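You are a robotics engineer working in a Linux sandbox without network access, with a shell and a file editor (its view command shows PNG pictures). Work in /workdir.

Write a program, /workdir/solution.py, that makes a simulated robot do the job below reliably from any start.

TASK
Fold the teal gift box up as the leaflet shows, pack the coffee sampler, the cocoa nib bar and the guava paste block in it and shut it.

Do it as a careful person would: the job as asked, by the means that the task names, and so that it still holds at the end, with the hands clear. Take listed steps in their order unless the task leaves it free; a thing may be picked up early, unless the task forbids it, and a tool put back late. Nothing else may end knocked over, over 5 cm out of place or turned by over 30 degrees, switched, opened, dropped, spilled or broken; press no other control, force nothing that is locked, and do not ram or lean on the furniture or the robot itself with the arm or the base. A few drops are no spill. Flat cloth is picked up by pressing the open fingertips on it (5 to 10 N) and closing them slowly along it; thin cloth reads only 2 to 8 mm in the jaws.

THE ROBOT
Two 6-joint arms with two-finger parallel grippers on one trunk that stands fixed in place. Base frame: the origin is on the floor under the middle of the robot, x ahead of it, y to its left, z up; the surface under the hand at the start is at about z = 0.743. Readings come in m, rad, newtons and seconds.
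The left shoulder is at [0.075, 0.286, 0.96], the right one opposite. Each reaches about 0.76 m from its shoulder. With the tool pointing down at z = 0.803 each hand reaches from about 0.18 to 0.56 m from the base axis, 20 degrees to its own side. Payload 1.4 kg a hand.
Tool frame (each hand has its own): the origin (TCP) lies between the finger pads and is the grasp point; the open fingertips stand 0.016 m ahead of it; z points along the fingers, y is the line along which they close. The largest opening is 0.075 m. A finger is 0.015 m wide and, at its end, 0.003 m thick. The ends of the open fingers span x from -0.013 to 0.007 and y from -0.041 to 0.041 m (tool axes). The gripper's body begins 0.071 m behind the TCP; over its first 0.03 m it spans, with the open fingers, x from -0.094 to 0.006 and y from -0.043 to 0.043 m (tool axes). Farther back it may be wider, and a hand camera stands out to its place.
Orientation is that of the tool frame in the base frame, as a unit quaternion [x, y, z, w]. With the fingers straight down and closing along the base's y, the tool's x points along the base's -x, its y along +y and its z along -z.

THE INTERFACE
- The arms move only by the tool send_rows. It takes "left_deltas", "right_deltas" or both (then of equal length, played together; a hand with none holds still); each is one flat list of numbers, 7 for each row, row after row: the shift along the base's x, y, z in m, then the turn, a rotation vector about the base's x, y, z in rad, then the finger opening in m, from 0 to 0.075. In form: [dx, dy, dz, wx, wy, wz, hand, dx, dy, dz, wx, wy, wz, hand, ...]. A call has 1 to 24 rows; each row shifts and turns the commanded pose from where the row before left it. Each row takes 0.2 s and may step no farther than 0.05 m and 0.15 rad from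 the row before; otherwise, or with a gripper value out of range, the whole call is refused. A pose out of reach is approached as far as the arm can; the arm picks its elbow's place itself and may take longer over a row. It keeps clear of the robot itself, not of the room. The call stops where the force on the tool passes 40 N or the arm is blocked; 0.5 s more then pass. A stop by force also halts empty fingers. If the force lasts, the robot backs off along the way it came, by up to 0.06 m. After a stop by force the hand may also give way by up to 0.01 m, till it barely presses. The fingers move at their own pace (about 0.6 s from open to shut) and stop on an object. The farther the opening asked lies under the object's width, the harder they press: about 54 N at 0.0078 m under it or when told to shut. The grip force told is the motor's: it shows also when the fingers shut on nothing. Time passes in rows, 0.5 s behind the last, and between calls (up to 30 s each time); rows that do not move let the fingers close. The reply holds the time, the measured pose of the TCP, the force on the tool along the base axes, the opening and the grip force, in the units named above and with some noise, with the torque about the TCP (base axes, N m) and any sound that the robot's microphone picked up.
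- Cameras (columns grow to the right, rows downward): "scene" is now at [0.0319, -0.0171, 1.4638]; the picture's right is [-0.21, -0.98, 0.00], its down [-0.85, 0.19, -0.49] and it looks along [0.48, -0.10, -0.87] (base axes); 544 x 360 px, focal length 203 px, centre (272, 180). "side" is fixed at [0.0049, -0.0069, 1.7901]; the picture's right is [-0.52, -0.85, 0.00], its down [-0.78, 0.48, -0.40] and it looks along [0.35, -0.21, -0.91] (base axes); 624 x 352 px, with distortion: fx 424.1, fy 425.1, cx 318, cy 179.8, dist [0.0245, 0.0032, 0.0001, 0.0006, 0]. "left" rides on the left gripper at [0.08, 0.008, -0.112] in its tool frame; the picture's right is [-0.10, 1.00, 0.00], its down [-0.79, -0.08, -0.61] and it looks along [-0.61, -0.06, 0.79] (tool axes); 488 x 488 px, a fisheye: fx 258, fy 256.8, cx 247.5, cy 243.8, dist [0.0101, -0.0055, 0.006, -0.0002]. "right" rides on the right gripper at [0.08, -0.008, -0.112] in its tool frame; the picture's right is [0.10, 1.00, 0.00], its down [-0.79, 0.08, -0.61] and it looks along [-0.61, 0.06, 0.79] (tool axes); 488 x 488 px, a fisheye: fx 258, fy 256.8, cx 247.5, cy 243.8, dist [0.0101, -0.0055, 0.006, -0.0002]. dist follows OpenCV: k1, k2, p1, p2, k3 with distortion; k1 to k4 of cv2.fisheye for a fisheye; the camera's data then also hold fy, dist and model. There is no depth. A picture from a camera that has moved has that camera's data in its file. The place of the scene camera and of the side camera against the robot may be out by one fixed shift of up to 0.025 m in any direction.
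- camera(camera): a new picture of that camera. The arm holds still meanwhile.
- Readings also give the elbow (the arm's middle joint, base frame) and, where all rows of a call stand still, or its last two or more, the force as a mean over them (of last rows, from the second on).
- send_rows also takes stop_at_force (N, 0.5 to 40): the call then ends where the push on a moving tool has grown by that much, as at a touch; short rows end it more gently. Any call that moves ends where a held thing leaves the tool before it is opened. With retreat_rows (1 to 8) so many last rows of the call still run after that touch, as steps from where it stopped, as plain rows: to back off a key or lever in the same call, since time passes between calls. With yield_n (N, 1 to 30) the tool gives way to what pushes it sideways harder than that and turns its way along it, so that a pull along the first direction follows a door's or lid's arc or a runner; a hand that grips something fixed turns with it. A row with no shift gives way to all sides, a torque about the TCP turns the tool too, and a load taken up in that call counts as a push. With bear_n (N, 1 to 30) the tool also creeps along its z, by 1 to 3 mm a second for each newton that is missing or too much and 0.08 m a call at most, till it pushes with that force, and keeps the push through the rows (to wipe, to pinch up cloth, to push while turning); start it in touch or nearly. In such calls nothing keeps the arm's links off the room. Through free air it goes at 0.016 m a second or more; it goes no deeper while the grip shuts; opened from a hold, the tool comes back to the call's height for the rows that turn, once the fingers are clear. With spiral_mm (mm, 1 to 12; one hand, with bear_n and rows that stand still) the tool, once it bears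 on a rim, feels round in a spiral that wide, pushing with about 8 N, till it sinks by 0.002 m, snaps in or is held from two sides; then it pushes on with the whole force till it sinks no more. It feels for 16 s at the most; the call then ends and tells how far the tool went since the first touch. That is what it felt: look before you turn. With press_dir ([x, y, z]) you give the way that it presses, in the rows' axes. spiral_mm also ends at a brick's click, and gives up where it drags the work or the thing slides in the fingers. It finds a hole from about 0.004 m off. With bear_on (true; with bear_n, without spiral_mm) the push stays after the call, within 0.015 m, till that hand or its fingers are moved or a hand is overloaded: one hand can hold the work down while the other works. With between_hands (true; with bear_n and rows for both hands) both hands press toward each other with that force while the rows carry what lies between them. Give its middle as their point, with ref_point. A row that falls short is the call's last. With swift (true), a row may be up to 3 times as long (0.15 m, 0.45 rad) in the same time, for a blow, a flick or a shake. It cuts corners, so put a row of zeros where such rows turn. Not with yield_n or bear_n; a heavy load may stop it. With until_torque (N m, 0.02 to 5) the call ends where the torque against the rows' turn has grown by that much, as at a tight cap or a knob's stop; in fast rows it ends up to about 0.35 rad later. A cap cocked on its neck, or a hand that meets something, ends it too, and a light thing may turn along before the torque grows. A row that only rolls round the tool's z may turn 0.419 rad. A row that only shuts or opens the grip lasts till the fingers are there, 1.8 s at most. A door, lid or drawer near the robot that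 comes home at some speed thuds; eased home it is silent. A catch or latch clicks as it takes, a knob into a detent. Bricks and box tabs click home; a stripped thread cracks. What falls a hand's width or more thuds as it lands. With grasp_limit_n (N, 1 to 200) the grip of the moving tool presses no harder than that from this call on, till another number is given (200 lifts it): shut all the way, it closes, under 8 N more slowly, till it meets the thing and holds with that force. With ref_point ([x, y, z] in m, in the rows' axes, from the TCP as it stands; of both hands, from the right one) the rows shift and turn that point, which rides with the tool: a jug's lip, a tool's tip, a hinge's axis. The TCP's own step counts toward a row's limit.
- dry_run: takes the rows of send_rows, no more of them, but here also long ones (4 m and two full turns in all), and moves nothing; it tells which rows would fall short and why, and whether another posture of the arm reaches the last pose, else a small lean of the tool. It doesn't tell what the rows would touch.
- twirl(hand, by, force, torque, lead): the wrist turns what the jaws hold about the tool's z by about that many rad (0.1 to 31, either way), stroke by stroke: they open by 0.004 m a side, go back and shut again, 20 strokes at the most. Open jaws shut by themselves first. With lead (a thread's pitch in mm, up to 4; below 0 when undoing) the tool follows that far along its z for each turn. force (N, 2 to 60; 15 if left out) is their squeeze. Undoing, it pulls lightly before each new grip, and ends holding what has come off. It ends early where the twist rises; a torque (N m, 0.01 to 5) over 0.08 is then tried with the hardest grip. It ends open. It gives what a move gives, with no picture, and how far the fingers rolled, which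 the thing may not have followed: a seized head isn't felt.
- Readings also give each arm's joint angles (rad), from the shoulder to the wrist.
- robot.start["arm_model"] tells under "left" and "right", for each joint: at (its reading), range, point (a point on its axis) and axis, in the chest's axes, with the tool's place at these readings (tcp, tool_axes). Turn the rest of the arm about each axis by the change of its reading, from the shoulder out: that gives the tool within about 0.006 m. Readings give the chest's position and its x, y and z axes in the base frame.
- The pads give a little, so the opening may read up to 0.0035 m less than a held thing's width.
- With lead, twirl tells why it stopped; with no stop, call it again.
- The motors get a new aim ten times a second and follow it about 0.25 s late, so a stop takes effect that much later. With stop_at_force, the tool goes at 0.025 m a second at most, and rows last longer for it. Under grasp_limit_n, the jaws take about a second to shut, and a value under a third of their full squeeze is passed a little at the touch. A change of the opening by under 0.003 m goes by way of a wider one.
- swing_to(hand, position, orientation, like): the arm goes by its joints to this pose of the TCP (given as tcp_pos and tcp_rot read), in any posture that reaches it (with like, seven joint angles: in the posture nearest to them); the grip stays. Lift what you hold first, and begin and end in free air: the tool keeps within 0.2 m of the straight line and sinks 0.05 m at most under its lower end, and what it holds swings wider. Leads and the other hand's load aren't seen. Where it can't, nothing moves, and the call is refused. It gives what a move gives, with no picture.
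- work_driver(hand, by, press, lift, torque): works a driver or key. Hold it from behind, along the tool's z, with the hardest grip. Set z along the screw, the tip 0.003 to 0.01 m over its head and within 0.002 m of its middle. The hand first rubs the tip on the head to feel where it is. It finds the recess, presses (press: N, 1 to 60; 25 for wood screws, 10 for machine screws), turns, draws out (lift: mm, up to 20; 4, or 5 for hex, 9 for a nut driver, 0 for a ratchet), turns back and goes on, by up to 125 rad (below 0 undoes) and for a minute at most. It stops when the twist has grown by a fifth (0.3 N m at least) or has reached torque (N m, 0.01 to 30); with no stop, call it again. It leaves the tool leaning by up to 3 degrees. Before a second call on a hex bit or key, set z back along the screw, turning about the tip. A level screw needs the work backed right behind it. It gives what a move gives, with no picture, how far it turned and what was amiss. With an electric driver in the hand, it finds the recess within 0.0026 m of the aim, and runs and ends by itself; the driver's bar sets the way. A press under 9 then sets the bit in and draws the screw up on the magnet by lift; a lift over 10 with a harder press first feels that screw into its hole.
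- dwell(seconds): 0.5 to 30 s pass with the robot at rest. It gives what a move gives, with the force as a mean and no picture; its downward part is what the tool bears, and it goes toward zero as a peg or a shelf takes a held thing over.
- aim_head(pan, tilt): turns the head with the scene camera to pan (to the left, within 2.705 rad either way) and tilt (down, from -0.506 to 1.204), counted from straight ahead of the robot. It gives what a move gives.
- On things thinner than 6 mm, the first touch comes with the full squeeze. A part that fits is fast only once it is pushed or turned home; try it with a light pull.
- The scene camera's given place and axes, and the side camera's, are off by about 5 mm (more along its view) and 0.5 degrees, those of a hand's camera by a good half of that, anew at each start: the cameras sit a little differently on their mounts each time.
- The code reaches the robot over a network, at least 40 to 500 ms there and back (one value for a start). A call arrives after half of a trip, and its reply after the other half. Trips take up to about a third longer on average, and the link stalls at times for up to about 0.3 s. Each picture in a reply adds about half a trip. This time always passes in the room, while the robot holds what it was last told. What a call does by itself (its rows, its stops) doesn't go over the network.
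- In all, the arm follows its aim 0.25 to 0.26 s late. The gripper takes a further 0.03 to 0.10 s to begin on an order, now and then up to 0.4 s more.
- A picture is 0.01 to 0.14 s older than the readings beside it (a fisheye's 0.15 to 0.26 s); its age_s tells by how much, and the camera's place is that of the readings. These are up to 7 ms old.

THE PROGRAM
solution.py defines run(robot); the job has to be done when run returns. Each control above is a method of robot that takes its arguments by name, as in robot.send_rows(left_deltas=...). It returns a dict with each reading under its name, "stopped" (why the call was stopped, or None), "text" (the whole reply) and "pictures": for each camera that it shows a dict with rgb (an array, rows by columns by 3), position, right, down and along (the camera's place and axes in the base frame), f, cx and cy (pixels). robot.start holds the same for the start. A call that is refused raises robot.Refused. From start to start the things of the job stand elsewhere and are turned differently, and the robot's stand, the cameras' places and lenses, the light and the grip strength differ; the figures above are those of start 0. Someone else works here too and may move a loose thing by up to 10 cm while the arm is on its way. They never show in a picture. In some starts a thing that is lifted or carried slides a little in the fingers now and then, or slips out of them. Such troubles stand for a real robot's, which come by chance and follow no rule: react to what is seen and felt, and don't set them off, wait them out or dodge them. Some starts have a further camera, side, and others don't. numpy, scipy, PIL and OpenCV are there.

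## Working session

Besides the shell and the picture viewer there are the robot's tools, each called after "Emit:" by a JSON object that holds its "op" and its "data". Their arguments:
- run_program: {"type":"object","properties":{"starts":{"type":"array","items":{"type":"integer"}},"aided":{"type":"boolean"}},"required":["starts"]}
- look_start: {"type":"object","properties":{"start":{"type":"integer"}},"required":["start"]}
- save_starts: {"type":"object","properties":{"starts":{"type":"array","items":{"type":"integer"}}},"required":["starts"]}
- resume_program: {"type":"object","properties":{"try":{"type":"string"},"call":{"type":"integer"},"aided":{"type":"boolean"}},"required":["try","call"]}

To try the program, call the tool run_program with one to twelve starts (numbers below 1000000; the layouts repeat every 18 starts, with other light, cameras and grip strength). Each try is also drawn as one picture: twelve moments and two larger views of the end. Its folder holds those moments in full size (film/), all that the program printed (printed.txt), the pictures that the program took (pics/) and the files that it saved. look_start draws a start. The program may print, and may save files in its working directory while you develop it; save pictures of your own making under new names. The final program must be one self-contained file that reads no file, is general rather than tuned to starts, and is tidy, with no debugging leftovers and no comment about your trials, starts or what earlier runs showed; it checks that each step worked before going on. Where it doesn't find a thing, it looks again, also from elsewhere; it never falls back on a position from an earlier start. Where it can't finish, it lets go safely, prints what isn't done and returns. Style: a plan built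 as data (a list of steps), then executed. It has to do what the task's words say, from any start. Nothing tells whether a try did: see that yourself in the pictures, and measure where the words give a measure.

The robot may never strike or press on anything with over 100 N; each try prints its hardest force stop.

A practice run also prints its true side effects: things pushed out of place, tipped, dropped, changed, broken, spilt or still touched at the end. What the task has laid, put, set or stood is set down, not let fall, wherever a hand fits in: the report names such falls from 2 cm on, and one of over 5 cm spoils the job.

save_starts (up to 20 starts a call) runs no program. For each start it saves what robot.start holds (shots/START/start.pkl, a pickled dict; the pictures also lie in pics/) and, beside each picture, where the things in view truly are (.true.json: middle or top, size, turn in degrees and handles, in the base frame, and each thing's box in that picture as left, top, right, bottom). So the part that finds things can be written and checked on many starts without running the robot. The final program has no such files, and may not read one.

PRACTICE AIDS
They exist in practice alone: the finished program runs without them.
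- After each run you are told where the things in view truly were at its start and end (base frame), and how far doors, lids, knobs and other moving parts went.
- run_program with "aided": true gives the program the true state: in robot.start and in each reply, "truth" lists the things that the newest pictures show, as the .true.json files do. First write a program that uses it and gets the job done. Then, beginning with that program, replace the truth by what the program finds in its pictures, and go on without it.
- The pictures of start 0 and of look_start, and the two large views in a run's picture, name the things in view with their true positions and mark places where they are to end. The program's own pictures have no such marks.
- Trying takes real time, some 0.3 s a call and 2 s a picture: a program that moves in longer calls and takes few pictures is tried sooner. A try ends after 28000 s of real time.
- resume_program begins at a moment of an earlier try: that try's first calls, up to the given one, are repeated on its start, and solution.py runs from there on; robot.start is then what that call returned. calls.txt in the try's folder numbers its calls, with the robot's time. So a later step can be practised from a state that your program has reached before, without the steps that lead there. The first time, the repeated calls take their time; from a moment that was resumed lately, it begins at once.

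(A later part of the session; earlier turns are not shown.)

```bash
cd /workdir/src; wc -l *.py; cat a_core.py
```

```text
  332 a_core.py
  295 b_see.py
   88 bb_things.py
  173 c_job.py
  199 d1_goods.py
  415 d2_walls.py
  181 d3_lid.py
  122 e_plan.py
 1805 total
import re
from collections import namedtuple
from contextlib import contextmanager, suppress
from functools import partial
from itertools import product

import cv2
import numpy as np
from scipy.spatial.transform import Rotation

# Lengths are in mm and the angles of poses and creases in degrees, except inside the arm model.
HANDS = ('left', 'right')
SIDE = {'left': -1, 'right': 1}
OTHER = {'left': 'right', 'right': 'left'}
TABLE = 743.0


class Trouble(Exception):
    """A step did not work out."""


class Blocked(Trouble):
    """A move was stopped by the force on a hand."""


# ---------------------------------------------------------------- rotations

def turn(w):
    return cv2.Rodrigues(np.asarray(w, float))[0]


def turn_of(R):
    return Rotation.from_matrix(R).as_rotvec()


def rot_x(deg):
    return turn([np.radians(deg), 0, 0])


def rot_y(deg):
    return turn([0, np.radians(deg), 0])


def rot_z(deg):
    return turn([0, 0, np.radians(deg)])


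def wrap(deg):
    return (deg + 180) % 360 - 180


def sin(deg):
    return np.sin(np.radians(deg))


def cos(deg):
    return np.cos(np.radians(deg))


def ramp(x, xs, **lists):
    return {key: np.interp(x, xs, ys) for key, ys in lists.items()}


# ---------------------------------------------------------------- the arms

DOWN = np.diag([-1.0, 1, -1])
FLANGE = np.array([[0, 0, 1.0], [0, 1, 0], [-1, 0, 0]])
UPPER_ARM, FOREARM, WRIST = 264.0, np.array([245.0, 0, 60]), 74.1
TCP = np.array([44, 0, 166.3])
LIMITS = np.array([[-2.58, 3.02], [-1.535, 2.059], [0.035, 3.054],
                   [-1.535, 1.535], [0.035, 3.106], [-2.059, 2.059]])
STIFFNESS = np.array([80, 80, 80, 10, 10, 10]) * 1e3      # N mm / rad
STICTION = np.array([4, 12, 9, 7, 7, 4]) * 1e-3           # rad


def arm_foot(hand):
    return np.array([60, -300 * SIDE[hand], 960.0])


def forward(hand, q):
    """The tool's place and axes, and a point and the axis of each joint."""
    s, foot = SIDE[hand], arm_foot(hand)
    R1 = turn([0, 0, s * q[0]])
    shoulder = foot + 20 * R1[:, 0]
    R2 = R1 @ turn([0, q[1], 0])
    elbow = shoulder + UPPER_ARM * R2[:, 2]
    R3 = R2 @ turn([0, q[2] - np.pi / 2, 0])
    bend = elbow + R3 @ FOREARM
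    R4 = R3 @ turn([0, q[3], 0])
    wrist = bend + WRIST * R4[:, 0]
    R5 = R4 @ turn([0, 0, -s * (q[4] - np.pi / 2)])
    R = R5 @ turn([s * q[5], 0, 0]) @ FLANGE
    points = np.array([foot, shoulder, elbow, bend, wrist, wrist])
    axes = np.array([[0, 0, s], R1[:, 1], R1[:, 1], R1[:, 1], -s * R4[:, 2], s * R5[:, 0]])
    return wrist + R @ TCP, R, points, axes


def inverse(hand, p, R):
    """Joint angles for a tool pose, and how far they are from the nearest limit."""
    s = SIDE[hand]
    wrist = p - R @ TCP - arm_foot(hand)
    bearing = np.arctan2(wrist[1], wrist[0])
    R1 = turn([0, 0, bearing])
    z = R1.T @ R[:, 2]
    swing = np.arcsin(np.clip(z[1], -1, 1))
    pitch = np.arctan2(-z[2], z[0])
    pitch += 2 * np.pi * (pitch < -1.5)
    u = np.hypot(wrist[0], wrist[1]) - 20 - WRIST * np.cos(pitch)
    v = wrist[2] + WRIST * np.sin(pitch)
    fore = np.linalg.norm(FOREARM)
    c = (u * u + v * v - UPPER_ARM ** 2 - fore ** 2) / (2 * UPPER_ARM * fore)
    e = np.arccos(np.clip(c, -1, 1))
    q2 = np.arctan2(u, v) - np.arctan2(fore * np.sin(e), UPPER_ARM + fore * np.cos(e))
    q3 = e + np.arctan2(FOREARM[2], FOREARM[0])
    rest = (R1 @ turn([0, pitch, 0]) @ turn([0, 0, swing])).T @ R @ FLANGE.T
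    q = np.array([s * bearing, q2, q3, pitch - q2 - q3 + np.pi / 2, np.pi / 2 - s * swing,
                  s * np.arctan2(rest[2, 1], rest[1, 1])])
    return q, min((q - LIMITS[:, 0]).min(), (LIMITS[:, 1] - q).min(), 3 * (1 - c))


def weight_torques(hand, q):
    """Rough torques (N m) of the arm's own weight about its joints."""
    p, R, points, axes = forward(hand, q)
    lumps = [((points[1] + points[2]) / 2, 1.0, 1), (points[2], 0.4, 1), ((points[2] + points[3]) / 2, 0.7, 2),
             (points[3], 0.4, 2), (points[4], 0.4, 3), (p - R @ [30, 0, 110], 0.7, 5)]
    return sum((np.cross(at - points, [0, 0, -9.81e-3 * kg]) * axes).sum(1) * (np.arange(6) <= last)
               for at, kg, last in lumps)


# The parts of an arm's error vector, with their usual values and spreads.
ZEROS, SAG, FOOT_SHIFT, FOOT_TILT, EYE_SHIFT, EYE_TILT = (slice(a, b) for a, b in (
    (0, 6), (6, 9), (9, 12), (12, 15), (15, 18), (18, 21)))
SCALE = 21
ARM_USUAL = np.r_[[0] * 6, [0.0015] * 3, [0] * 3, 0, -0.01, 0, [0] * 6, -0.007]
ARM_SPREAD = np.r_[[0.012] * 3, 0.035, 0.035, 0.06, [0.001] * 3, [6] * 3, [0.008] * 3, [2.5] * 3, [0.005] * 3, 0.004]


def joint_errors(errors, torques):
    return errors[ZEROS] + np.r_[0, errors[SAG] * torques[1:4], 0, 0]


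def true_pose(hand, q, errors, torques):
    p, R = forward(hand, q + joint_errors(errors, torques))[:2]
    tilt, foot = turn(errors[FOOT_TILT]), arm_foot(hand)
    return tilt @ (p - foot) * (1 + errors[SCALE]) + foot + errors[FOOT_SHIFT], tilt @ R


def joints_for(hand, p, R, errors):
    """The joint readings at which the tool truly has this pose, and their margin to the limits."""
    tilt, foot = turn(errors[FOOT_TILT]), arm_foot(hand)
    q, margin = inverse(hand, tilt.T @ (p - foot - errors[FOOT_SHIFT]) / (1 + errors[SCALE]) + foot, tilt.T @ R)
    q = q - joint_errors(errors, weight_torques(hand, q))
    return q, min(margin + 0.05, (q - LIMITS[:, 0]).min(), (LIMITS[:, 1] - q).min())


# A waypoint: the TCP's place and axes, the opening, the force to exert and its point in tool axes.
Way = namedtuple('Way', 'p R grip push point', defaults=(np.zeros(3), np.zeros(3)))


def fingertip(opening, finger):
    """A fingertip in tool axes; finger is +1 or -1 along the tool's y, or 0 for the middle."""
    return np.array([-2.5, finger * opening / 2, 16])


PALM = np.array([0, 0, -71.0])

# The corners of a hand's camera, body and wrist, in tool axes.
HAND_CORNERS = np.array([(x, s * y, z) for x, y, z in ((106, 25, -100), (106, 25, -140), (-94, 43, -60), (-94, 43, -100),
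                                                       (6, 43, -70), (-84, 40, -180), (-4, 40, -180)) for s in (1, -1)])


def room_to_stand(way):
    """How far the hand stays in front of the robot's own stand."""
    x, _, z = (way.p + HAND_CORNERS @ way.R.T).T
    return (x - np.interp(z, [930, 1000], [160, 140])).min()


class Arms:
    """Moves the hands through waypoints, allowing for the arms' errors, stiction and softness."""

    def __init__(self, robot):
        self.robot = robot
        self.reply = dict(robot.start)
        self.errors = {h: ARM_USUAL for h in HANDS}
        self.sent = {h: self.reading(h) for h in HANDS}     # the poses that the robot was last told
        self.adrift = set()                                 # the hands for which a stop has left that in doubt
        self.joints, self.slack, self.way = {}, {}, {}
        self.trim = {h: np.zeros(3) for h in HANDS}
        self.heard = 0
        for h in HANDS:
            self.restart(h, min(self.opening(h), 75))

    def reading(self, hand):
        return (np.array(self.reply[hand + '_tcp_pos']) * 1e3,
                Rotation.from_quat(self.reply[hand + '_tcp_rot']).as_matrix())

    def opening(self, hand):
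        return self.reply[hand + '_grip_width'] * 1e3

    def pose(self, hand):
        q = inverse(hand, *self.reading(hand))[0]
        return true_pose(hand, q, self.errors[hand], weight_torques(hand, q))

    def restart(self, hand, grip):
        """Makes the hand's next move begin where the hand is."""
        self.joints[hand] = inverse(hand, *self.reading(hand))[0]
        self.slack[hand] = np.zeros(6)
        self.way[hand] = Way(*self.pose(hand), grip)

    def margin(self, hand, *ways):
        """How far the joints stay from their limits at these waypoints, and the hand from the stand (rad or dm)."""
        return min(min(joints_for(hand, way.p, way.R, self.errors[hand])[1], room_to_stand(way) / 100) for way in ways)

    def reaches(self, hand, *ways):
        """Whether the robot itself finds these waypoints within reach."""
        poses = [self.sent[hand]] + [forward(hand, joints_for(hand, way.p, way.R, self.errors[hand])[0])[:2] for way in ways]
        rows = [float(x) for (p, R), (p_next, R_next) in zip(poses, poses[1:])
                for x in (*(p_next - p) / 1e3, *turn_of(R_next @ R.T), 0.075)]
        return 'fall short' not in self.robot.dry_run(**{hand + '_deltas': rows})['text']

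    def eased(self, hand, way):
        """A waypoint, with the hand tilted a little about its fingertip if that brings it within reach."""
        for _ in range(6):
            if self.margin(hand, way) > 0.03:
                break
            tilts = [turn(0.035 * sign * axis) @ way.R for axis in np.eye(3) for sign in (1, -1)]
            way = max((way._replace(R=R, p=way.p + (way.R - R) @ way.point) for R in tilts), key=partial(self.margin, hand))
        return way

    def rows(self, hand, ways):
        (p, R), rows = self.sent[hand], []
        for way in ways:
            self.trim[hand] *= np.exp(-np.linalg.norm(way.p - self.way[hand].p) / 150)
            self.way[hand] = way
            q = joints_for(hand, way.p + self.trim[hand], way.R, self.errors[hand])[0]
            self.slack[hand] = np.clip(self.slack[hand] + 10 * (q - self.joints[hand]), -STICTION, STICTION)
            self.joints[hand] = q
            tcp, axes_now, points, axes = forward(hand, q)
            give = np.cross(axes, tcp + axes_now @ way.point - points) @ way.push / STIFFNESS
            aim = np.clip(q + self.slack[hand] + give, LIMITS[:, 0] + 0.01, LIMITS[:, 1] - 0.01)
            p_next, R_next = forward(hand, aim)[:2]
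            shift, spin = p_next - p, turn_of(R_next @ R.T)
            share = min(1, 49 / (np.linalg.norm(shift) + 1e-9), 0.149 / (np.linalg.norm(spin) + 1e-9))
            rows += [*(shift * share / 1e3), *(spin * share), np.clip(way.grip, 0, 75) / 1e3]
            p, R = p + shift * share, turn(spin * share) @ R
        self.sent[hand] = (p, R)
        return [float(x) for x in rows]

    def move(self, paths, step=30, carrying=False, **options):
        """Plays {hand: waypoints}, the hands' n-th waypoints together."""
        dense = {h: [self.way[h]] for h in paths}
        for i in range(max(map(len, paths.values()))):
            ends = {h: (dense[h][-1], self.eased(h, path[min(i, len(path) - 1)])) for h, path in paths.items()}
            n = 1 + int(max(max(np.linalg.norm(b.p - a.p) / step, np.linalg.norm(turn_of(b.R @ a.R.T)) / min(0.11, step / 150),
                                np.linalg.norm(b.push - a.push) / 8) for a, b in ends.values()))
            for h, (a, b) in ends.items():
                spin = turn_of(b.R @ a.R.T)
                dense[h] += [Way(a.p + (b.p - a.p) * t, turn(spin * t) @ a.R, b.grip,
                                 a.push + (b.push - a.push) * t, a.point + (b.point - a.point) * t)
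                             for t in np.arange(1, n + 1) / n]
        for h in paths:
            note_margin(self, h, dense[h][1:])  #D
            if self.margin(h, *dense[h][1:]) < min(self.margin(h, dense[h][0]), 0) - 0.03:
                raise Trouble(f'the {h} hand cannot reach')
        dense = {h: ways[1:] for h, ways in dense.items()}
        while dense[h]:
            self.reply = self.robot.send_rows(**{h + '_deltas': self.rows(h, dense[h][:24]) for h in dense}, **options)
            self.heard += self.reply['text'].count('click')
            stop, done = self.reply['stopped'], 24
            short = [h for h in dense if h + ' hand out of reach' in self.reply['text']]
            if stop or short:
                dense = {**{h: [self.way[h]] * len(dense[[*dense][0]]) for h in HANDS}, **dense}
                for h in HANDS if stop else short:
                    self.sent[h] = self.reading(h)
                    self.adrift.add(h)
                    self.restart(h, self.way[h].grip)
                if stop and (carrying or 'left the tool' not in stop):
                    raise (Blocked if 'force' in stop else Trouble)(stop)
                if stop:
                    done = int(re.search(r'stopped in row (\d+)', self.reply['text'])[1])
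                elif any(np.linalg.norm(self.miss(h, dense[h][:24][-1])) > 25 for h in short):
                    raise Trouble(f'the {short[0]} hand fell short')
            dense = {h: ways[done:] for h, ways in dense.items()}

    def swing(self, goals, **options):
        """Takes {hand: waypoint} through free air, turning each joint evenly."""
        paths = {}
        for h, goal in goals.items():
            first, last = (joints_for(h, way.p, way.R, self.errors[h])[0] for way in (self.way[h], self.eased(h, goal)))
            paths[h] = [Way(*true_pose(h, q, self.errors[h], weight_torques(h, q)), goal.grip)
                        for q in np.linspace(first, last, 5)[1:-1]] + [goal]
        self.move(paths, step=45, **options)
        for h in self.adrift & set(goals):
            self.pin_down(h)

    def pin_down(self, hand):
        """Tells the robot outright where a hand in free air is meant to be."""
        p, R = self.sent[hand]
        try:
            self.reply = self.robot.swing_to(hand=hand, position=(p / 1e3).tolist(), like=list(self.reply[hand + '_joint angles']),
                                             orientation=Rotation.from_matrix(R).as_quat().tolist())
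        except self.robot.Refused as refusal:
            log('  pin refused', refusal)  #D
            return
        if not self.reply['stopped']:
            self.adrift.remove(hand)

    def miss(self, hand, way):
        """From where a waypoint's fingertip is to where it should be."""
        p, R = self.pose(hand)
        return way.p + way.R @ way.point - p - R @ way.point

    def correct(self, *hands, most=15):
        """Adds what the hands now miss their waypoints by to their later aims."""
        for h in hands:
            self.trim[h] = np.clip(self.trim[h] + self.miss(h, self.way[h]), -most, most)

    def forget(self):
        for h in HANDS:
            self.trim[h] = np.zeros(3)

    def settle(self, *hands, within=1.5, most=15):
        """Aims further until the hands have got to their last waypoints."""
        for _ in range(3):
            if max(np.linalg.norm(self.miss(h, self.way[h])) for h in hands) < within:
                break
            self.correct(*hands, most=most)
            self.move({h: [self.way[h]] for h in hands})

    def wait(self, seconds):
        self.reply = self.robot.dwell(seconds=seconds)
        self.heard += self.reply['text'].count('click')
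```

```bash
cd /workdir/src; cat c_job.py e_plan.py
```

```text
# ---------------------------------------------------------------- the job

def berth(x):
    """The place straight ahead at which the box faces the robot."""
    return np.array([x, 0, -90.0])


def offset(place, goal):
    return np.r_[goal[:2] - place[:2], wrap(goal[2] - place[2])]


def drawn_back(way, mm):
    return way._replace(p=way.p - way.R[:, 2] * mm, push=np.zeros(3))


class Job:
    """What is known about the things on the table, and moves in the box's terms."""

    def __init__(self, robot):
        self.robot = robot
        self.arms = Arms(robot)
        self.sight = Sight(self.arms)
        self.goods = {}             # where each good was last seen: x, y and turn
        self.table_views = []
        self.leaflet = None         # how far ahead it stands
        self.measured = False
        self.clicked = set()        # the sides whose tabs are home
        self.packed = set()

    def way(self, hand, X, Y, Z, lean=0, roll=0, nod=0, yaw=0, gap=0, finger=0, push=(0, 0, 0), grip=None,
            place=None, floor=0):
        """A waypoint for a fingertip in the box's frame, with X counted towards the hand's own side.

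        At roll 0 the fingers close along X, at roll 90 along Y; finger +1 is the outer or the far one.
        With lean the wrist goes to the hand's own side, with nod away from the lid.
        """
        s = SIDE[hand]
        origin, B = frame(self.sight.place if place is None else place)
        R = B @ rot_z(s * yaw) @ rot_x(nod) @ rot_y(s * lean) @ rot_z(90 + s * roll) @ DOWN
        point = fingertip(gap, -s * finger)
        p = origin + B @ [s * X, Y, Z] - R @ point
        lowest = p[2] + R[2] @ fingertip(0, 0) - np.abs(R[2, :2]) @ [6.5, gap / 2 + 2]
        p[2] += max(TABLE + floor - lowest, 0)
        return Way(p, R, gap if grip is None else grip, B @ np.multiply(push, [s, 1, 1]), point)

    def behind(self, hand, panel, spot, folds, force=0, off=4.5, **how):
        """A waypoint for a fingertip on the outer face of a panel, at a spot of the flat blank, pushing it."""
        mirror = np.array([SIDE[hand], 1, 1])
        R, t = folded({**self.sight.folds, **folds})[panel]
        return self.way(hand, *(mirror * (R @ (mirror * [*spot, -off]) + t)), push=mirror * R[:, 2] * force, **how)

    def tip(self, hand, finger=0):
        """Where a fingertip is, in the terms of way()."""
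        s = SIDE[hand]
        (origin, B), (p, R) = frame(self.sight.place), self.arms.pose(hand)
        return B.T @ (p + R @ fingertip(self.arms.opening(hand), -s * finger) - origin) * [s, 1, 1]

    def go(self, hand, *ways, **options):
        self.arms.move({hand: ways}, **options)

    def both(self, at, *specs, **options):
        """Both hands through the waypoints at(hand, *spec)."""
        self.arms.move({h: [at(h, *spec) for spec in specs] for h in HANDS}, **options)

    def hover(self, hands, X=270, Y=-30, Z=180, **how):
        """Swings open hands to a pose in the air beside the box."""
        x, y, _ = self.sight.place
        place = (np.clip(x, 330, 430), np.clip(y, -50, 50), -90)
        self.arms.swing({h: self.way(h, X, Y, Z, **{'gap': 75, 'place': place, 'roll': 20, **how}) for h in hands})

    def let_go(self):
        """Opens the hands where they are and takes them back, up and out of the work, each as far as it can go."""
        arms = self.arms
        arms.forget()
        for h in HANDS:
            arms.restart(h, min(arms.opening(h) + 28, 75))
        for leg, h in product(('open', 'back', 'up', 'out', 'rest'), HANDS):
            way = arms.way[h]
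            low = way.p[2] < TABLE + 190
            shift = {'back': low * (np.array([0, 0, 20]) - 60 * way.R[:, 2]), 'up': [0, 0, max(TABLE + 170 - way.p[2], 0)],
                     'out': [0, -SIDE[h] * np.clip(250 + SIDE[h] * (way.p[1] - self.sight.place[1]), 0, 200), 0]}.get(leg, 0)
            goals = [way._replace(p=way.p + shift + [ahead, 0, 0]) for ahead in (0, 25, -25, 50, -50, 90, -90)]
            try:
                if leg == 'open':
                    self.go(h, *[way] * 4, grasp_limit_n=200)
                elif leg == 'rest':
                    self.hover([h], 300, -20, 170)
                else:
                    self.go(h, max(goals, key=lambda goal: min(arms.margin(h, goal), 0.1)), step=20)
            except (Trouble, self.robot.Refused) as trouble:
                print(f'  trouble while letting go: {trouble}')

    def look(self, before, loose, spread):
        """Finds the box's shape anew, from what it is thought to be and from what it was before."""
        sight = self.sight
        if not self.measured:
            self.hover(HANDS, 300, -20, 170)
            self.find_blank()
            return
        self.hover(HANDS, 165, -10, 170, lean=25, roll=80)
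        views = [sight.take(h) for h in HANDS]
        fast = {f'{h} {part}': 90 for h in self.clicked for part in ('outer', 'top', 'inner', 'front ear', 'back ear')}
        sight.expect(fast)
        self.hover(HANDS, 300, -20, 170)
        views.append(sight.take('scene'))
        for wider in (False, True):
            sight.doubt(30, 12, {name: 25 if wider or name in loose else spread for name in FOLDS if name not in fast})
            starts = [sight.shape.copy(), np.r_[before[:3], [fast.get(name, a) for name, a in zip(FOLDS, before[3:])]]]
            if wider:
                starts += [starts[0] + np.r_[80 * cos(a), 80 * sin(a), np.zeros(17)] for a in range(0, 360, 90)]
            fits = sight.fit(views, sight.search(views, starts), (5, 4, 3, 3))
            compare(self)  #D
            if fits:
                return
        raise Trouble('the box is not to be made out')

    def glance(self, hand):
        """Finds the box's place anew while the other hand is at work on it."""
        sight = self.sight
        views = [sight.take(hand), sight.take('scene')]
        sight.doubt(25, 6, {'lid': 3})
        fits = sight.fit(views, sight.search(views, [sight.shape.copy()]), (5, 4, 3, 3))
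        compare(self)  #D
        return fits

    def find_blank(self):
        """Finds the flat blank anywhere on the table."""
        for pan in (0, 0.5, -0.5):
            self.robot.aim_head(pan=pan, tilt=1.05)
            view = self.sight.take('scene')
            match, self.sight.place[:] = search_blank(view)
            self.sight.doubt(25, 4, {})
            if match > 0.4 and self.sight.fit([view], self.sight.shape, (8, 8, 7, 7, 4, 3), learn=True):
                log('match', round(match, 2)); compare(self)  #D
                return view
        raise Trouble('the blank is not in sight')

    def calibrate(self, poses, place):
        """Learns the arms' errors from pictures of the flat blank, taken in various postures."""
        for at, how in poses:
            self.arms.move({h: [self.way(h, *at, gap=75, place=place, **how)] for h in HANDS}, step=45)
            for h in HANDS:
                ok = self.sight.fit([self.sight.take(h)], self.sight.shape, (35, 25, 15, 8, 5, 3, 3), learn=True)
                log('  cal', h, ok, self.sight.note)  #D

    def spot(self, view, name, around, reach, in_box=False):
        """Notes a good's place if the view shows it there, and tells whether it does."""
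        score, place = find_good(view, name, around, reach, in_box)
        log('  spot', name[:5], round(score, 2), place.round(), true_good(self, name))  #D
        if score > 0.8:
            self.goods[name] = place
        return score > 0.8

    def survey(self, names):
        """Looks over the table from one pose after another, till these goods have been seen clearly."""
        best = dict.fromkeys(names, (0.8, None))
        self.table_views = []
        for X, Y, Z, roll in ((330, 30, 220, 80), (230, 0, 220, 80), (450, 30, 220, 80), (330, -60, 200, 0), (330, 120, 180, 20)):
            self.hover(HANDS, X, Y, Z, roll=roll, nod=8, place=berth(370))
            views = [self.sight.take(camera) for camera in (*HANDS, 'scene')]
            self.table_views += views
            for name, view in product(names, views):
                match = find_good(view, name, (420, view.at[1] * 0.8), 650 if view is views[2] else 380)
                best[name] = max(best[name], match, key=lambda match: match[0])
            log('survey', [(n[:5], round(s, 2), p is not None and p.round(), true_good(self, n)) for n, (s, p) in best.items()])  #D
            if len(self.table_views) > 3 and all(score > 0.86 for score, _ in best.values()):
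                break
        for name, (_, place) in best.items():
            self.goods.pop(name, None)
            if place is not None:
                self.goods[name] = place


# ---------------------------------------------------------------- the plan

HIGH_POSES = [((130, -20, 150), dict(lean=10)), ((110, 40, 110), dict(lean=25, roll=70))]
LOW_POSES = [((110, -40, 130), dict(lean=5)), ((170, 0, 50), dict(lean=-10)), ((90, -60, 60), dict(lean=20, roll=90)),
             ((120, 90, 60), dict(lean=35, nod=15))]


def get_bearings(job):
    """Finds the blank, the leaflet and the goods, and learns the arms' errors."""
    job.hover(HANDS, 290, 0, 200, roll=0, place=berth(300))
    job.find_blank()
    job.calibrate(HIGH_POSES + LOW_POSES[1:], berth(np.clip(job.sight.place[0], 320, 400)))
    gauge(job)  #D
    job.survey(list(GOODS))
    job.robot.aim_head(pan=0, tilt=1.05)
    job.leaflet = np.median([find_leaflet(view) for view in job.table_views[2::3] + [job.find_blank()]])
    log('leaflet', job.leaflet, [find_leaflet(view) for view in job.table_views])  #D


def slide_blank(job):
    drag(job, next_stroke(job, job.sight.place))


def blank_in_place(job):
    return (np.abs(offset(job.sight.place, next_stroke(job, job.sight.place))) < [12, 20, 5]).all()


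def take_measure(job):
    job.calibrate(LOW_POSES, berth(max(job.sight.place[0], 330)))
    gauge(job)  #D
    job.measured = True


def folds_over(angle, *names):
    return lambda job: all(job.sight.folds[name] > angle for name in names)


# A step: what it is for, its action, the test of its result, how often it may be tried, the creases that it
# changes (None: the box needs no new look) and where the box has to stand for it.
Step = namedtuple('Step', 'aim act done tries creases stand', defaults=(3, None, None))

# Where the box has to stand: its distance from the robot, and by how much its x, y and turn may be off.
FOR_FRONT, FOR_BACK = (372, (14, 25, 7)), (328, (32, 25, 7))
FOR_SIDES, FOR_PACKING = (415, (18, 25, 7)), (385, (55, 35, 12))
FOR_LID, FOR_WINGS, FOR_SHUTTING = (347, (14, 15, 5)), (347, (16, 20, 7)), (378, (14, 15, 5))
WINGS = ('left wing', 'right wing')

PLAN = [
    Step('find the things on the table', get_bearings, lambda job: job.leaflet and len(job.goods) == len(GOODS)),
    *[Step(f'lay the {name} ready', partial(set_aside, name=name), partial(lies_ready, name=name), 4) for name in GOODS],
    Step('slide the blank in front of the robot', slide_blank, blank_in_place, 20, []),
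    Step('measure the blank', take_measure, lambda job: job.measured),
    *[Step(f'start the {hand} side flap', partial(start_side_flap, hand=hand), folds_over(11, f'{hand} inner'), 8,
           [f'{hand} inner']) for hand in ('left', 'right')],
    Step('start the back wall', start_back, folds_over(20, 'back'), 12, ['back']),
    Step('start the front wall', start_front, folds_over(42, 'front'), 12, ['front'], FOR_FRONT),
    Step('fold the front wall up', front_wall, folds_over(76, 'front'), 3, ['front'], FOR_FRONT),
    Step('fold the back wall up', back_wall, folds_over(68, 'back'), 3, ['back', 'lid'], FOR_BACK),
    *[Step(f'fold the {hand} {wall} ear in', partial(fold, hand=hand), folds_over(70, f'{hand} {wall} ear'), 4,
           [f'{hand} {wall} ear', wall], FOR_SIDES) for wall, fold in (('back', back_ear), ('front', front_ear)) for hand in HANDS],
    *[Step(f'crease the {hand} side flap', partial(raise_side, hand=hand), folds_over(38, f'{hand} outer'), 4,
           [f'{hand} {part}' for part in ('outer', 'inner', 'front ear', 'back ear')], FOR_SIDES) for hand in HANDS],
    *[Step(f'roll the {hand} side wall over the ears', partial(side_wall, hand=hand), lambda job, hand=hand: hand in job.clicked, 3,
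           [f'{hand} {part}' for part in ('outer', 'top', 'inner')] + ['front', 'back'], FOR_SIDES) for hand in ('right', 'left')],
    *[Step(f'pack the {name}', partial(pack, name=name), lambda job, name=name: name in job.packed, 4, [],
           FOR_PACKING) for name in GOODS],
    Step('fold the tuck', fold_tuck, folds_over(62, 'tuck'), 3, ['tuck'], FOR_LID),
    Step('start the wings', start_wings, folds_over(35, *WINGS), 3, WINGS, FOR_LID),
    *[Step(f'fold the {hand} wing in', partial(fold_wing, hand=hand), folds_over(86, f'{hand} wing'), 4, [f'{hand} wing'],
           FOR_WINGS) for hand in HANDS],
    Step('shut the lid', shut, is_shut, 4, ['lid', 'tuck'], FOR_SHUTTING)]


def attempt(job, action, creases):
    """Runs an action, gets out of any trouble and looks at the box again."""
    before, spread = job.sight.shape.copy(), 3
    try:
        action(job)
    except (Trouble, job.robot.Refused) as trouble:
        print(f'  trouble: {trouble}')
        in_trouble(job, trouble)  #D
        job.let_go()
        spread = 12
    if creases is not None:
        job.look(before, creases, spread)


def bring_box(job, distance, leeway):
    """Moves the box until it stands square at this distance."""
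    goal = berth(distance)
    for _ in range(3):
        if (np.abs(offset(job.sight.place, goal)) < leeway).all():
            break
        log('-- bring', goal)  #D
        means = carry_by_sides if lid_tilt(job) > 22 else carry_by_front if job.sight.folds['front'] > 70 else drag
        attempt(job, partial(means, goal=goal), [])


def perform(job, step):
    for _ in range(step.tries):
        if step.done(job):
            break
        announce(job, step)  #D
        if step.stand:
            bring_box(job, *step.stand)
        attempt(job, step.act, step.creases)
    if not step.done(job):
        raise Trouble(f'it did not work in {step.tries} tries')


def run(robot):
    job = Job(robot)
    for index, step in enumerate(PLAN):
        try:
            perform(job, step)
        except Trouble as trouble:
            job.let_go()
            print(f'Stopped at "{step.aim}": {trouble}. Not done:', '; '.join(later.aim for later in PLAN[index:]))
            return
    print('The box is folded, packed and shut.')
```

```bash
cd /workdir/src; cat d2_walls.py
```

```text
# ---------------------------------------------------------------- moving the box

def next_stroke(job, place):
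    """Where one more stroke takes the flat blank on its way to the first working place."""
    change = offset(place, berth(np.clip(job.leaflet - 325, 300, 350)))
    goal = place + change / max(1, abs(change[2]) / 45, np.linalg.norm(change[:2]) / 130)
    goal[0] = min(goal[0], max(job.leaflet - 20 - (CARD.points @ rot_z(goal[2])[0, :2]).max(), 300))
    return goal


def drag(job, goal, press=10):
    """Both hands press on the card and slide it to a new place."""
    start = job.sight.place.copy()
    change = offset(start, goal)

    def spot(hand, t):
        return start[:2] + 1.1 * change[:2] * t + rot_z(change[2] * (t - 0.5))[:2, :2] @ [0, -SIDE[hand] * 100]

    def at(hand, t, Z, force=0, pull=0, floor=0):
        x, y = spot(hand, t)
        along = spot(hand, t + 0.01) - (x, y)
        way = job.way(hand, 0, 0, Z, nod=np.interp(x, [210, 300, 450, 600], [-30, 0, 0, 30]), lean=8, place=(x, y, -90), floor=floor)
        return way._replace(push=np.r_[along / (np.linalg.norm(along) + 1e-9) * force * pull, -force])

    job.arms.swing({h: at(h, 0, 110) for h in HANDS})
    job.both(at, (0, 12), step=45)
    job.both(at, (0, -1, 0, 0, -9), (0, 3, press), step=10)
    job.both(at, *[(t, 3, press, 0.35) for t in np.linspace(0, 1, 5)], step=12)
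    job.arms.settle(*HANDS, within=4)
    job.both(at, (1, 3, press))
    job.sight.place[:] = start + change
    job.arms.forget()
    job.both(at, (1, 6), (1, 20), (1, 110))


def on_front_wall(job, hand, grip=0, out=0, press=0, angle=None, place=None):
    a = angle or job.sight.folds['front']
    way = job.way(hand, 42, -61.5 - 38 * cos(a), 1.5 + 38 * sin(a), lean=36, roll=90, nod=90 - a, grip=grip, place=place)
    return drawn_back(way, out)._replace(push=np.array([0, 0, -press]))


def take_front_wall(job, hand):
    at = partial(on_front_wall, job, hand)
    job.arms.swing({hand: at(45, 120)})
    job.go(hand, at(45, 50))
    job.arms.settle(hand, within=2)
    job.go(hand, at(45), step=15)
    job.arms.settle(hand)
    job.go(hand, *[at()] * 4, grasp_limit_n=200)
    rep(job, 'front wall', hand)  #D
    if not 0.8 < job.arms.opening(hand) < 7:
        raise Trouble('the hand missed the front wall')


def carry_by_front(job, goal):
    """One hand takes the front wall and slides the box to a new place."""
    hand = max(HANDS, key=lambda h: job.arms.margin(h, on_front_wall(job, h), on_front_wall(job, h, out=100)))
    at = partial(on_front_wall, job, hand)
    take_front_wall(job, hand)
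    job.go(hand, at(0, 2), at(0, 2, place=goal), at(place=goal), step=10)
    job.sight.place[:] = goal
    job.arms.settle(hand, within=3)
    job.go(hand, *[at(40)] * 3, at(40, 100), step=15)


def carry_by_sides(job, goal):
    """Both hands take the box between their fingertips and slide it to a new place."""
    def at(hand, X, Z, force=0, place=None):
        return job.way(hand, X, -5, Z, lean=38, roll=90, gap=60, push=(-force, 0, 0), place=place)

    job.arms.swing({h: at(h, 170, 120) for h in HANDS})
    job.both(at, (125, 28))
    job.arms.settle(*HANDS, within=3)
    job.both(at, (102, 28), (102, 28, 6), (102, 28, 6, goal), step=10)
    job.sight.place[:] = goal
    job.both(at, (102, 28), (130, 32), (170, 120), step=15)


# ---------------------------------------------------------------- the first creases

def pinch(job, hand, X, Y, axis, sign, most, length, now, hold=9, meanwhile=None, **how):
    """Raises a flap that lies low: one fingertip pins the card behind the crease, the other takes the flap's edge.

    The hand then tilts about the first fingertip, by up to most degrees of lean or nod (axis).
    """
    span, press, level = 7 + length * cos(now), np.interp(now, [4, 18], [20, 12]), -3.2

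    def at(Z, press=0, tilt=level, gap=75, grip=None, out=0):
        return job.way(hand, X + out, Y, Z, gap=gap, grip=grip, push=(0, 0, -press), floor=-9, **{axis: sign * tilt}, **how)

    rise = next((n for n in range(int(most), 0, -2) if job.arms.margin(hand, at(3, 0, n, span)) > 0.1), 0)
    job.go(hand, at(90), at(25))
    job.go(hand, at(9), step=10)
    job.arms.settle(hand)
    job.go(hand, at(-1), at(-1), at(3, press), step=10)
    rep(job, 'land', hand, how['finger'])  #D
    grip = span - 15
    job.go(hand, *[at(3, press, level, span, grip)] * 4, grasp_limit_n=15)
    gap = job.arms.opening(hand)
    rep(job, f'shut {span:.0f}', hand, how['finger'])  #D
    job.go(hand, at(3, press, 8, gap, grip), at(3, 10, rise, gap - 3, grip), step=10 if now > 8 else 30)
    rep(job, f'risen {rise}', hand, how['finger'])  #D
    if now > 22 and sign < 0:
        gap, grip = grip - 8, grip - 12
        job.go(hand, *[at(3, 10, rise, gap, grip)] * 2)
    if meanwhile:
        meanwhile(now + rise - 8)
        low, out = rise, [at(10, 0, rise, out=25), at(28, 0, rise, out=65), at(80, 0, rise * 0.6, out=90)]
    else:
        job.arms.wait(hold)
        low = max(rise - 0.4 * (now + rise) - 2, 0)
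        out = [drawn_back(at(28, 0, low), 30), at(110, 0, low * 0.4)]
    job.go(hand, at(3, 10, low, gap, grip), step=10)
    job.go(hand, at(3, 10, low, (gap + 75) / 2), *[at(3, 10, low)] * 2, at(4, 0, low), *out, grasp_limit_n=200)
    job.arms.forget()
    return 0.6 * (now + rise - 8)


def start_side_flap(job, hand):
    """Bends the end of a side flap up a little, so that a finger gets under it later."""
    job.hover([OTHER[hand]])
    name = f'{hand} inner'
    job.sight.expect({name: pinch(job, hand, 160, 0, 'lean', -1, 42, 63, max(job.sight.folds[name], 0), hold=1, finger=-1)})


def start_back(job):
    now = max(job.sight.folds['back'], 0)
    job.hover(['left'])
    job.sight.expect({'back': pinch(job, 'right', 118, 53.5, 'nod', 1, min(56, 78 - now), 62, now, roll=90, finger=-1)})


def start_front(job):
    now = max(job.sight.folds['front'], 0)
    job.hover(['right'])
    job.sight.expect({'front': pinch(job, 'left', 62, -54.5, 'nod', -1, 44, 64, now, roll=90, finger=1)})


# ---------------------------------------------------------------- the front and back walls

def front_wall(job, top=149):
    """Grips the front wall and folds it far over, so that it springs back to upright."""
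    hand, near = 'left', berth(332)

    def at(a, grip=0, r=35, out=0, press=0, place=None):
        return job.way(hand, 55 + max(r - 60, 0) * 0.3, -61.5 - r * cos(a) - out * sin(a), 1.5 + r * sin(a) - out * cos(a),
                       lean=42, roll=90, nod=90 - a, grip=grip, push=(0, 0, -press), place=place)

    now = job.sight.folds['front']
    first = min(now + 30, 88)
    out = np.interp(now, [58, 80], [12, 0])
    job.hover(['right'])
    job.go(hand, at(90, 75, 120, 25), at(first, 75, 85, out), at(first, 75, 42, out), step=20)
    job.arms.settle(hand)
    job.go(hand, at(first, 50, 42, out), at(first, 25, 40, out / 2), *[at(first, 0, 36)] * 2, grasp_limit_n=200)
    rep(job, 'grip', hand)  #D
    job.go(hand, at(90, r=46), at(90, r=46, place=near), step=15)
    job.sight.place[:] = near
    job.arms.settle(hand)
    job.go(hand, *[at(90, r=32)] * 2, step=5)
    r = np.clip(job.tip(hand)[2] - 1, 30, 46)
    job.arms.forget()
    job.go(hand, *[at(a, r=r, press=(a - 90) / 8) for a in (105, 120, 135, top)])
    rep(job, 'over', hand)  #D
    job.sight.expect({'front': 86})
    job.arms.wait(10)
    job.go(hand, *[at(a, r=r) for a in (135, 120, 105, 88)])
    job.go(hand, *[at(88, 45, r)] * 3, at(88, 45, 110))


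def back_wall(job, top=148):
    """Both hands grip the back wall by its ears and fold it far over."""
    far, now = berth(410), job.sight.folds['back']

    def at(hand, a, grip=0, out=0, press=0, up=0, place=None):
        r = 43 + up + max(out - 50, 0) * 0.5
        return job.way(hand, 133 + out, 61.5 + r * cos(a), 1.5 + r * sin(a) + np.interp(a, [70, 90], [0, 1]),
                       lean=52, roll=90, nod=a - 90, grip=grip, push=(0, 0, -press), place=place)

    def take(a):
        a = np.clip(a, 60, 88)
        job.go('left', at('left', a, 75, 45), at('left', a, 75), step=15)
        job.go('left', *[at('left', a)] * 2, grasp_limit_n=200)
        rep(job, f'take {a:.0f}', 'left')  #D

    job.go('left', job.way('left', 220, -20, 150, lean=40, roll=90, gap=75), at('left', 80, 75, 100))
    if now < 55:
        pinch(job, 'right', 118, 53.5, 'nod', 1, min(52, 90 - now), 62, now, meanwhile=take, roll=90, finger=-1)
    else:
        take(now + 10)
    job.arms.move({'left': [at('left', 88)],
                   'right': [job.way('right', 230, 20, 110, lean=30, roll=90, gap=75), at('right', 88, 75, 100)]})
    job.go('right', at('right', 88, 75), step=15)
    job.go('right', *[at('right', 88)] * 2, grasp_limit_n=200)
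    job.go('left', *[at('left', 88, 25)] * 3, *[at('left', 88)] * 4)
    rep(job, 'both', 'right')  #D
    job.both(at, (88, 0, 0, 0, 3), (88, 0, 0, 0, 3, far), step=15)
    job.sight.place[:] = far
    job.both(at, *[(a, 0, 0, (a - 88) / 30) for a in (105, 120, 135, top)])
    rep(job, 'over', 'right')  #D
    job.sight.expect({'back': 80})
    job.arms.wait(10)
    job.both(at, (130,), (115,), (100,), (86,))
    job.both(at, *[(86, 50)] * 3, (86, 50, 70))


# ---------------------------------------------------------------- the ears

ENDS = {'back': 1, 'front': -1}

# The strokes that fold an ear: the ear's angles along each, and the hand's tilts at them.
# The first stroke on a back ear brings it forward, so that the hand stays clear of the wing above it.
EAR_STROKES = {
    'back': [([-18, 25, 72], dict(lean=[52, 55, 56], nod=[8, 8, 14], roll=[0, 0, 0])),
             ([15, 55, 100, 115, 130, 152], dict(lean=[46, 47, 46, 40, 30, 30], nod=[28, 24, 22, 30, 30, 30], roll=[80] * 6))],
    'front': [([-20, 25, 55, 80, 100, 115, 130, 150], dict(
        lean=[34, 35, 46, 48, 48, 48, 46, 42], nod=[20, 28, 22, 12, 3, 0, 0, -5], roll=[80, 80, 80, 80, 80, 75, 62, 60]))]}


def fold_ear(job, hand, wall):
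    """A fingertip pushes an ear far in, so that it springs back to a right angle."""
    name, end = f'{hand} {wall} ear', ENDS[wall]

    def at(a, force=1, r=44, high=None, off=6):
        high = high or np.interp(a, [0, 75, 140], [21, 28, 16])
        return job.behind(hand, name, (95 + r, end * (61.5 + high)), {name: a}, force * max(a, 0) / 45, off, **ramp(a, angles, **tilts))

    for angles, tilts in EAR_STROKES[wall]:
        first, top = angles[0], angles[-1]
        job.arms.swing({hand: at(first, 0, 100, 95, 9)})
        job.go(hand, at(first, 0, 75, 28, 9), at(first, 0, 44, 22, 9), step=20)
        job.go(hand, *map(at, np.linspace(first + 20, top, 9)), step=10)
        job.arms.settle(hand, within=4, most=8)
        rep(job, f'{wall} top', hand)  #D
        job.sight.expect({name: 0.61 * top})
        job.arms.wait(10 if top > 90 else 2)
        job.arms.trim[hand] *= 0.3
        rest = 0.5 * top
        job.go(hand, *[at(a, (a - rest) / (top - rest), high=20) for a in np.linspace(top - 10, rest, 4)], step=12)
        job.go(hand, drawn_back(at(rest, 0, 50, 25, 15), 90))


def back_ear(job, hand):
    """Folds a back ear in while the other hand holds the base down."""
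    other = OTHER[hand]

    def pin(Z, press=0, floor=3):
        return job.way(other, 45 + max(Z, 0) * 0.3, -max(Z, 0) * sin(10), Z, lean=32, roll=90, nod=10, floor=floor,
                       push=(0, 0, -press))

    job.hover([hand])
    job.go(other, pin(110), pin(20))
    job.go(other, *[pin(-9, 0, -1)] * 2, pin(0, 14), step=10)
    fold_ear(job, hand, 'back')
    job.go(other, pin(0), pin(30), pin(110))


def front_ear(job, hand):
    """Folds a front ear in while the other hand holds the wall, leaning out so that the ear clears the floor."""
    other = OTHER[hand]
    hold = partial(on_front_wall, job, other)
    job.hover([hand])
    take_front_wall(job, other)
    job.sight.expect({'front': 83})
    job.go(other, hold(press=3), step=8)
    fold_ear(job, hand, 'front')
    job.sight.expect({'front': 87})
    job.go(other, hold(), *[hold(40)] * 3, hold(40, 100), step=15)


# ---------------------------------------------------------------- the side walls

def on_side_flap(job, hand, X, Z, lean, nod, gap=0, inward=0, down=0):
    return job.way(hand, X, -12, Z, lean=lean, nod=nod, gap=gap, finger=-1, push=(-inward, 0, -down), floor=5)


def behind_side_flap(job, hand, a, force=2, r=None):
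    r = r or 86 - a / 15
    return on_side_flap(job, hand, 98 + r * cos(a), 2 + r * sin(a), min(54, 70 - a / 2), 12 + a / 8, 0, force * sin(a), -force * cos(a))


def raise_side(job, hand):
    """Slides under a side flap and creases it, so that it stays half up and guides the ears in."""
    other = OTHER[hand]
    at, arc, hold = (partial(way, job, h) for way, h in ((on_side_flap, hand), (behind_side_flap, hand), (on_front_wall, other)))
    job.hover([hand])
    take_front_wall(job, other)
    job.go(other, hold(press=12, angle=82), step=8)
    job.arms.swing({hand: at(260, 90, 56, 12)})
    job.go(hand, at(255, 22, 56, 12))
    job.go(hand, at(248, 8, 56, 12), step=10)
    job.arms.settle(hand, within=2)
    job.go(hand, at(205, 8, 56, 12), at(184, 10, 56, 12, 0, 1), step=10)
    job.arms.forget()
    job.go(hand, *map(arc, range(16, 89, 18)), step=10)
    rep(job, 'raised', hand, 1)  #D
    job.sight.expect({f'{hand} outer': 50, 'front': 84})
    job.arms.wait(7)
    job.go(hand, arc(70, 1), arc(52, 0), arc(38, 0), arc(32, 0, 150), step=15)
    job.go(other, hold(), *[hold(40)] * 3, hold(40, 100), step=15)


def on_back_ear(job, hand, grip=0, press=0, up=0, angle=None):
    a = angle or job.sight.folds['back']
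    nod = 40 - (90 - a) * 0.5
    return job.way(hand, 94 + grip / 12, 61.5 + 26 * cos(a) - 38 * sin(a) - up * sin(nod) * 0.6,
                   1.5 + 26 * sin(a) + 38 * cos(a) + up, nod=nod, grip=grip, push=(0, 0, -press))


def square_walls(job, hand):
    """Sets the front and back walls upright, and goes on holding the back one by its ear in this hand."""
    other = OTHER[hand]
    ear, front = partial(on_back_ear, job, hand), partial(on_front_wall, job, other)
    job.hover([hand])
    take_front_wall(job, other)
    job.go(other, front(press=6), step=8)
    job.arms.swing({hand: ear(44, 0, 110)})
    job.go(hand, ear(44, 0, 50))
    job.arms.settle(hand)
    job.go(hand, ear(44), step=15)
    job.arms.settle(hand)
    job.go(hand, *[ear()] * 4, ear(0, 3), grasp_limit_n=200)
    rep(job, 'ear', hand)  #D
    if job.arms.opening(hand) < 0.8:
        raise Trouble('the hand missed the back ear')
    job.go(hand, ear(0, 3, angle=82), ear(0, 8, angle=95), step=8)
    job.arms.settle(hand, within=4, most=10)
    job.go(other, front(press=6, angle=96), step=8)
    rep(job, 'square', hand); snap(job, 'scene', 'square'); rep(job, 'square', other)  #D
    job.sight.expect({'front': 90, 'back': 88})
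    job.arms.wait(3)
    job.go(other, front(), *[front(40)] * 3, front(40, 100), step=15)


def roll_over(job, hand):
    """The fingers stand a side flap upright; then one keeps it so while the other rolls it over.

    That one pushes near the creases, so that the first of them gives way before the second.
    """
    at, arc = partial(on_side_flap, job, hand), partial(behind_side_flap, job, hand)

    def cradle(a):
        return job.way(hand, 100 + 52 * cos(a), -12, 2 + 52 * sin(a), finger=1, push=(-2 * sin(a), 0, 2 * cos(a)),
                       **ramp(a, [25, 88], lean=[56, 22], nod=[15, 25], gap=[75, 48]))

    job.hover([hand])
    if job.sight.folds[f'{hand} top'] + job.sight.folds[f'{hand} inner'] > 58:
        job.arms.swing({hand: drawn_back(cradle(25), 100)})
        job.go(hand, *map(cradle, (25, 40, 56, 72, 88)), step=10)
    else:
        job.arms.swing({hand: arc(32, 0, 170)})
        job.go(hand, arc(25, 0, 90))
        job.go(hand, arc(40, 0), arc(56, 1), arc(72), arc(88), step=10)
        rep(job, 'raised', hand, 1)  #D
        job.arms.trim[hand][2] += np.clip(84 - job.tip(hand)[2], 0, 10)
        job.go(hand, arc(88), *[at(96, 84, 22, 23, 54, 2)] * 3, at(76, 83, 33, 23, 54, 2), step=8)
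    rep(job, 'spread', hand, 1); walls(job, hand)  #D
    job.go(hand, at(70, 73, 27, 25, 44, 2, 3), at(67, 60, 20, 25, 39, 1, 3.5), step=8)
    rep(job, 'half', hand, 1); walls(job, hand)  #D
    job.sight.expect({f'{hand} outer': 55, f'{hand} top': 45, f'{hand} inner': 60})
    job.go(hand, at(68, 45, 10, 25, 35, 0, 3.5), at(69, 26, 0, 25, 35, 0, 2), step=8)
    job.arms.wait(3)
    rep(job, 'rolled', hand, 1); walls(job, hand)  #D


def press_home(job, hand):
    """Squeezes a rolled wall and presses it down with the palm till its tabs click."""
    def at(Z, grip, press=0):
        return job.way(hand, 94.5, 29, Z, nod=47, grip=grip, push=(0, 0, -press))._replace(point=PALM)

    def astride(gap, Y=29, nod=47):
        return job.way(hand, 100 + (gap - 10) / 6, Y, 26, nod=nod, gap=gap, finger=1)

    heard = job.arms.heard
    job.go(hand, astride(32, 10, 35), step=8)
    for _ in range(3):
        job.go(hand, astride(26), step=8)
        job.go(hand, astride(18), *[at(26, 0)] * 7, grasp_limit_n=200)
        tab(job, 'squeezed', hand)  #D
        if not 4.5 < job.arms.opening(hand) < 15:
            raise Trouble(f'the {hand} side flap did not roll over')
        with suppress(Blocked):
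            for press, squeeze in ((10, 18), (18, 18), (21, 12), (24, 7), (25, 4)):
                job.go(hand, *[at(13, 0, press)] * 3, step=8, grasp_limit_n=squeeze)
                tab(job, f'palm{press}', hand)  #D
            job.go(hand, *[at(13, 26, 22)] * 3, *[at(13, 26, 27)] * 3, grasp_limit_n=200)
            tab(job, 'open', hand)  #D
        job.go(hand, *[at(20, 26, 3)] * 3, grasp_limit_n=200)
        tab(job, 'eased', hand)  #D
        if job.arms.heard > heard:
            break


def side_wall(job, hand):
    """Rolls one side wall over the ears while the other hand holds the box."""
    other = OTHER[hand]
    if job.clicked:
        job.hover([hand])
        take_front_wall(job, other)
        job.go(other, on_front_wall(job, other, press=12, angle=91), step=8)
    else:
        square_walls(job, other)
    heard = job.arms.heard
    try:
        roll_over(job, hand)
        press_home(job, hand)
    finally:
        if job.arms.heard > heard:
            job.clicked.add(hand)
    job.arms.forget()
    for h in (hand, other):
        way = drawn_back(job.arms.way[h], 0)._replace(grip=40 if hand in job.clicked or h == other else 75)
        job.go(h, way, way, way, drawn_back(way, 90), step=15)
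    job.sight.expect({'front': 88, 'back': 84})
```

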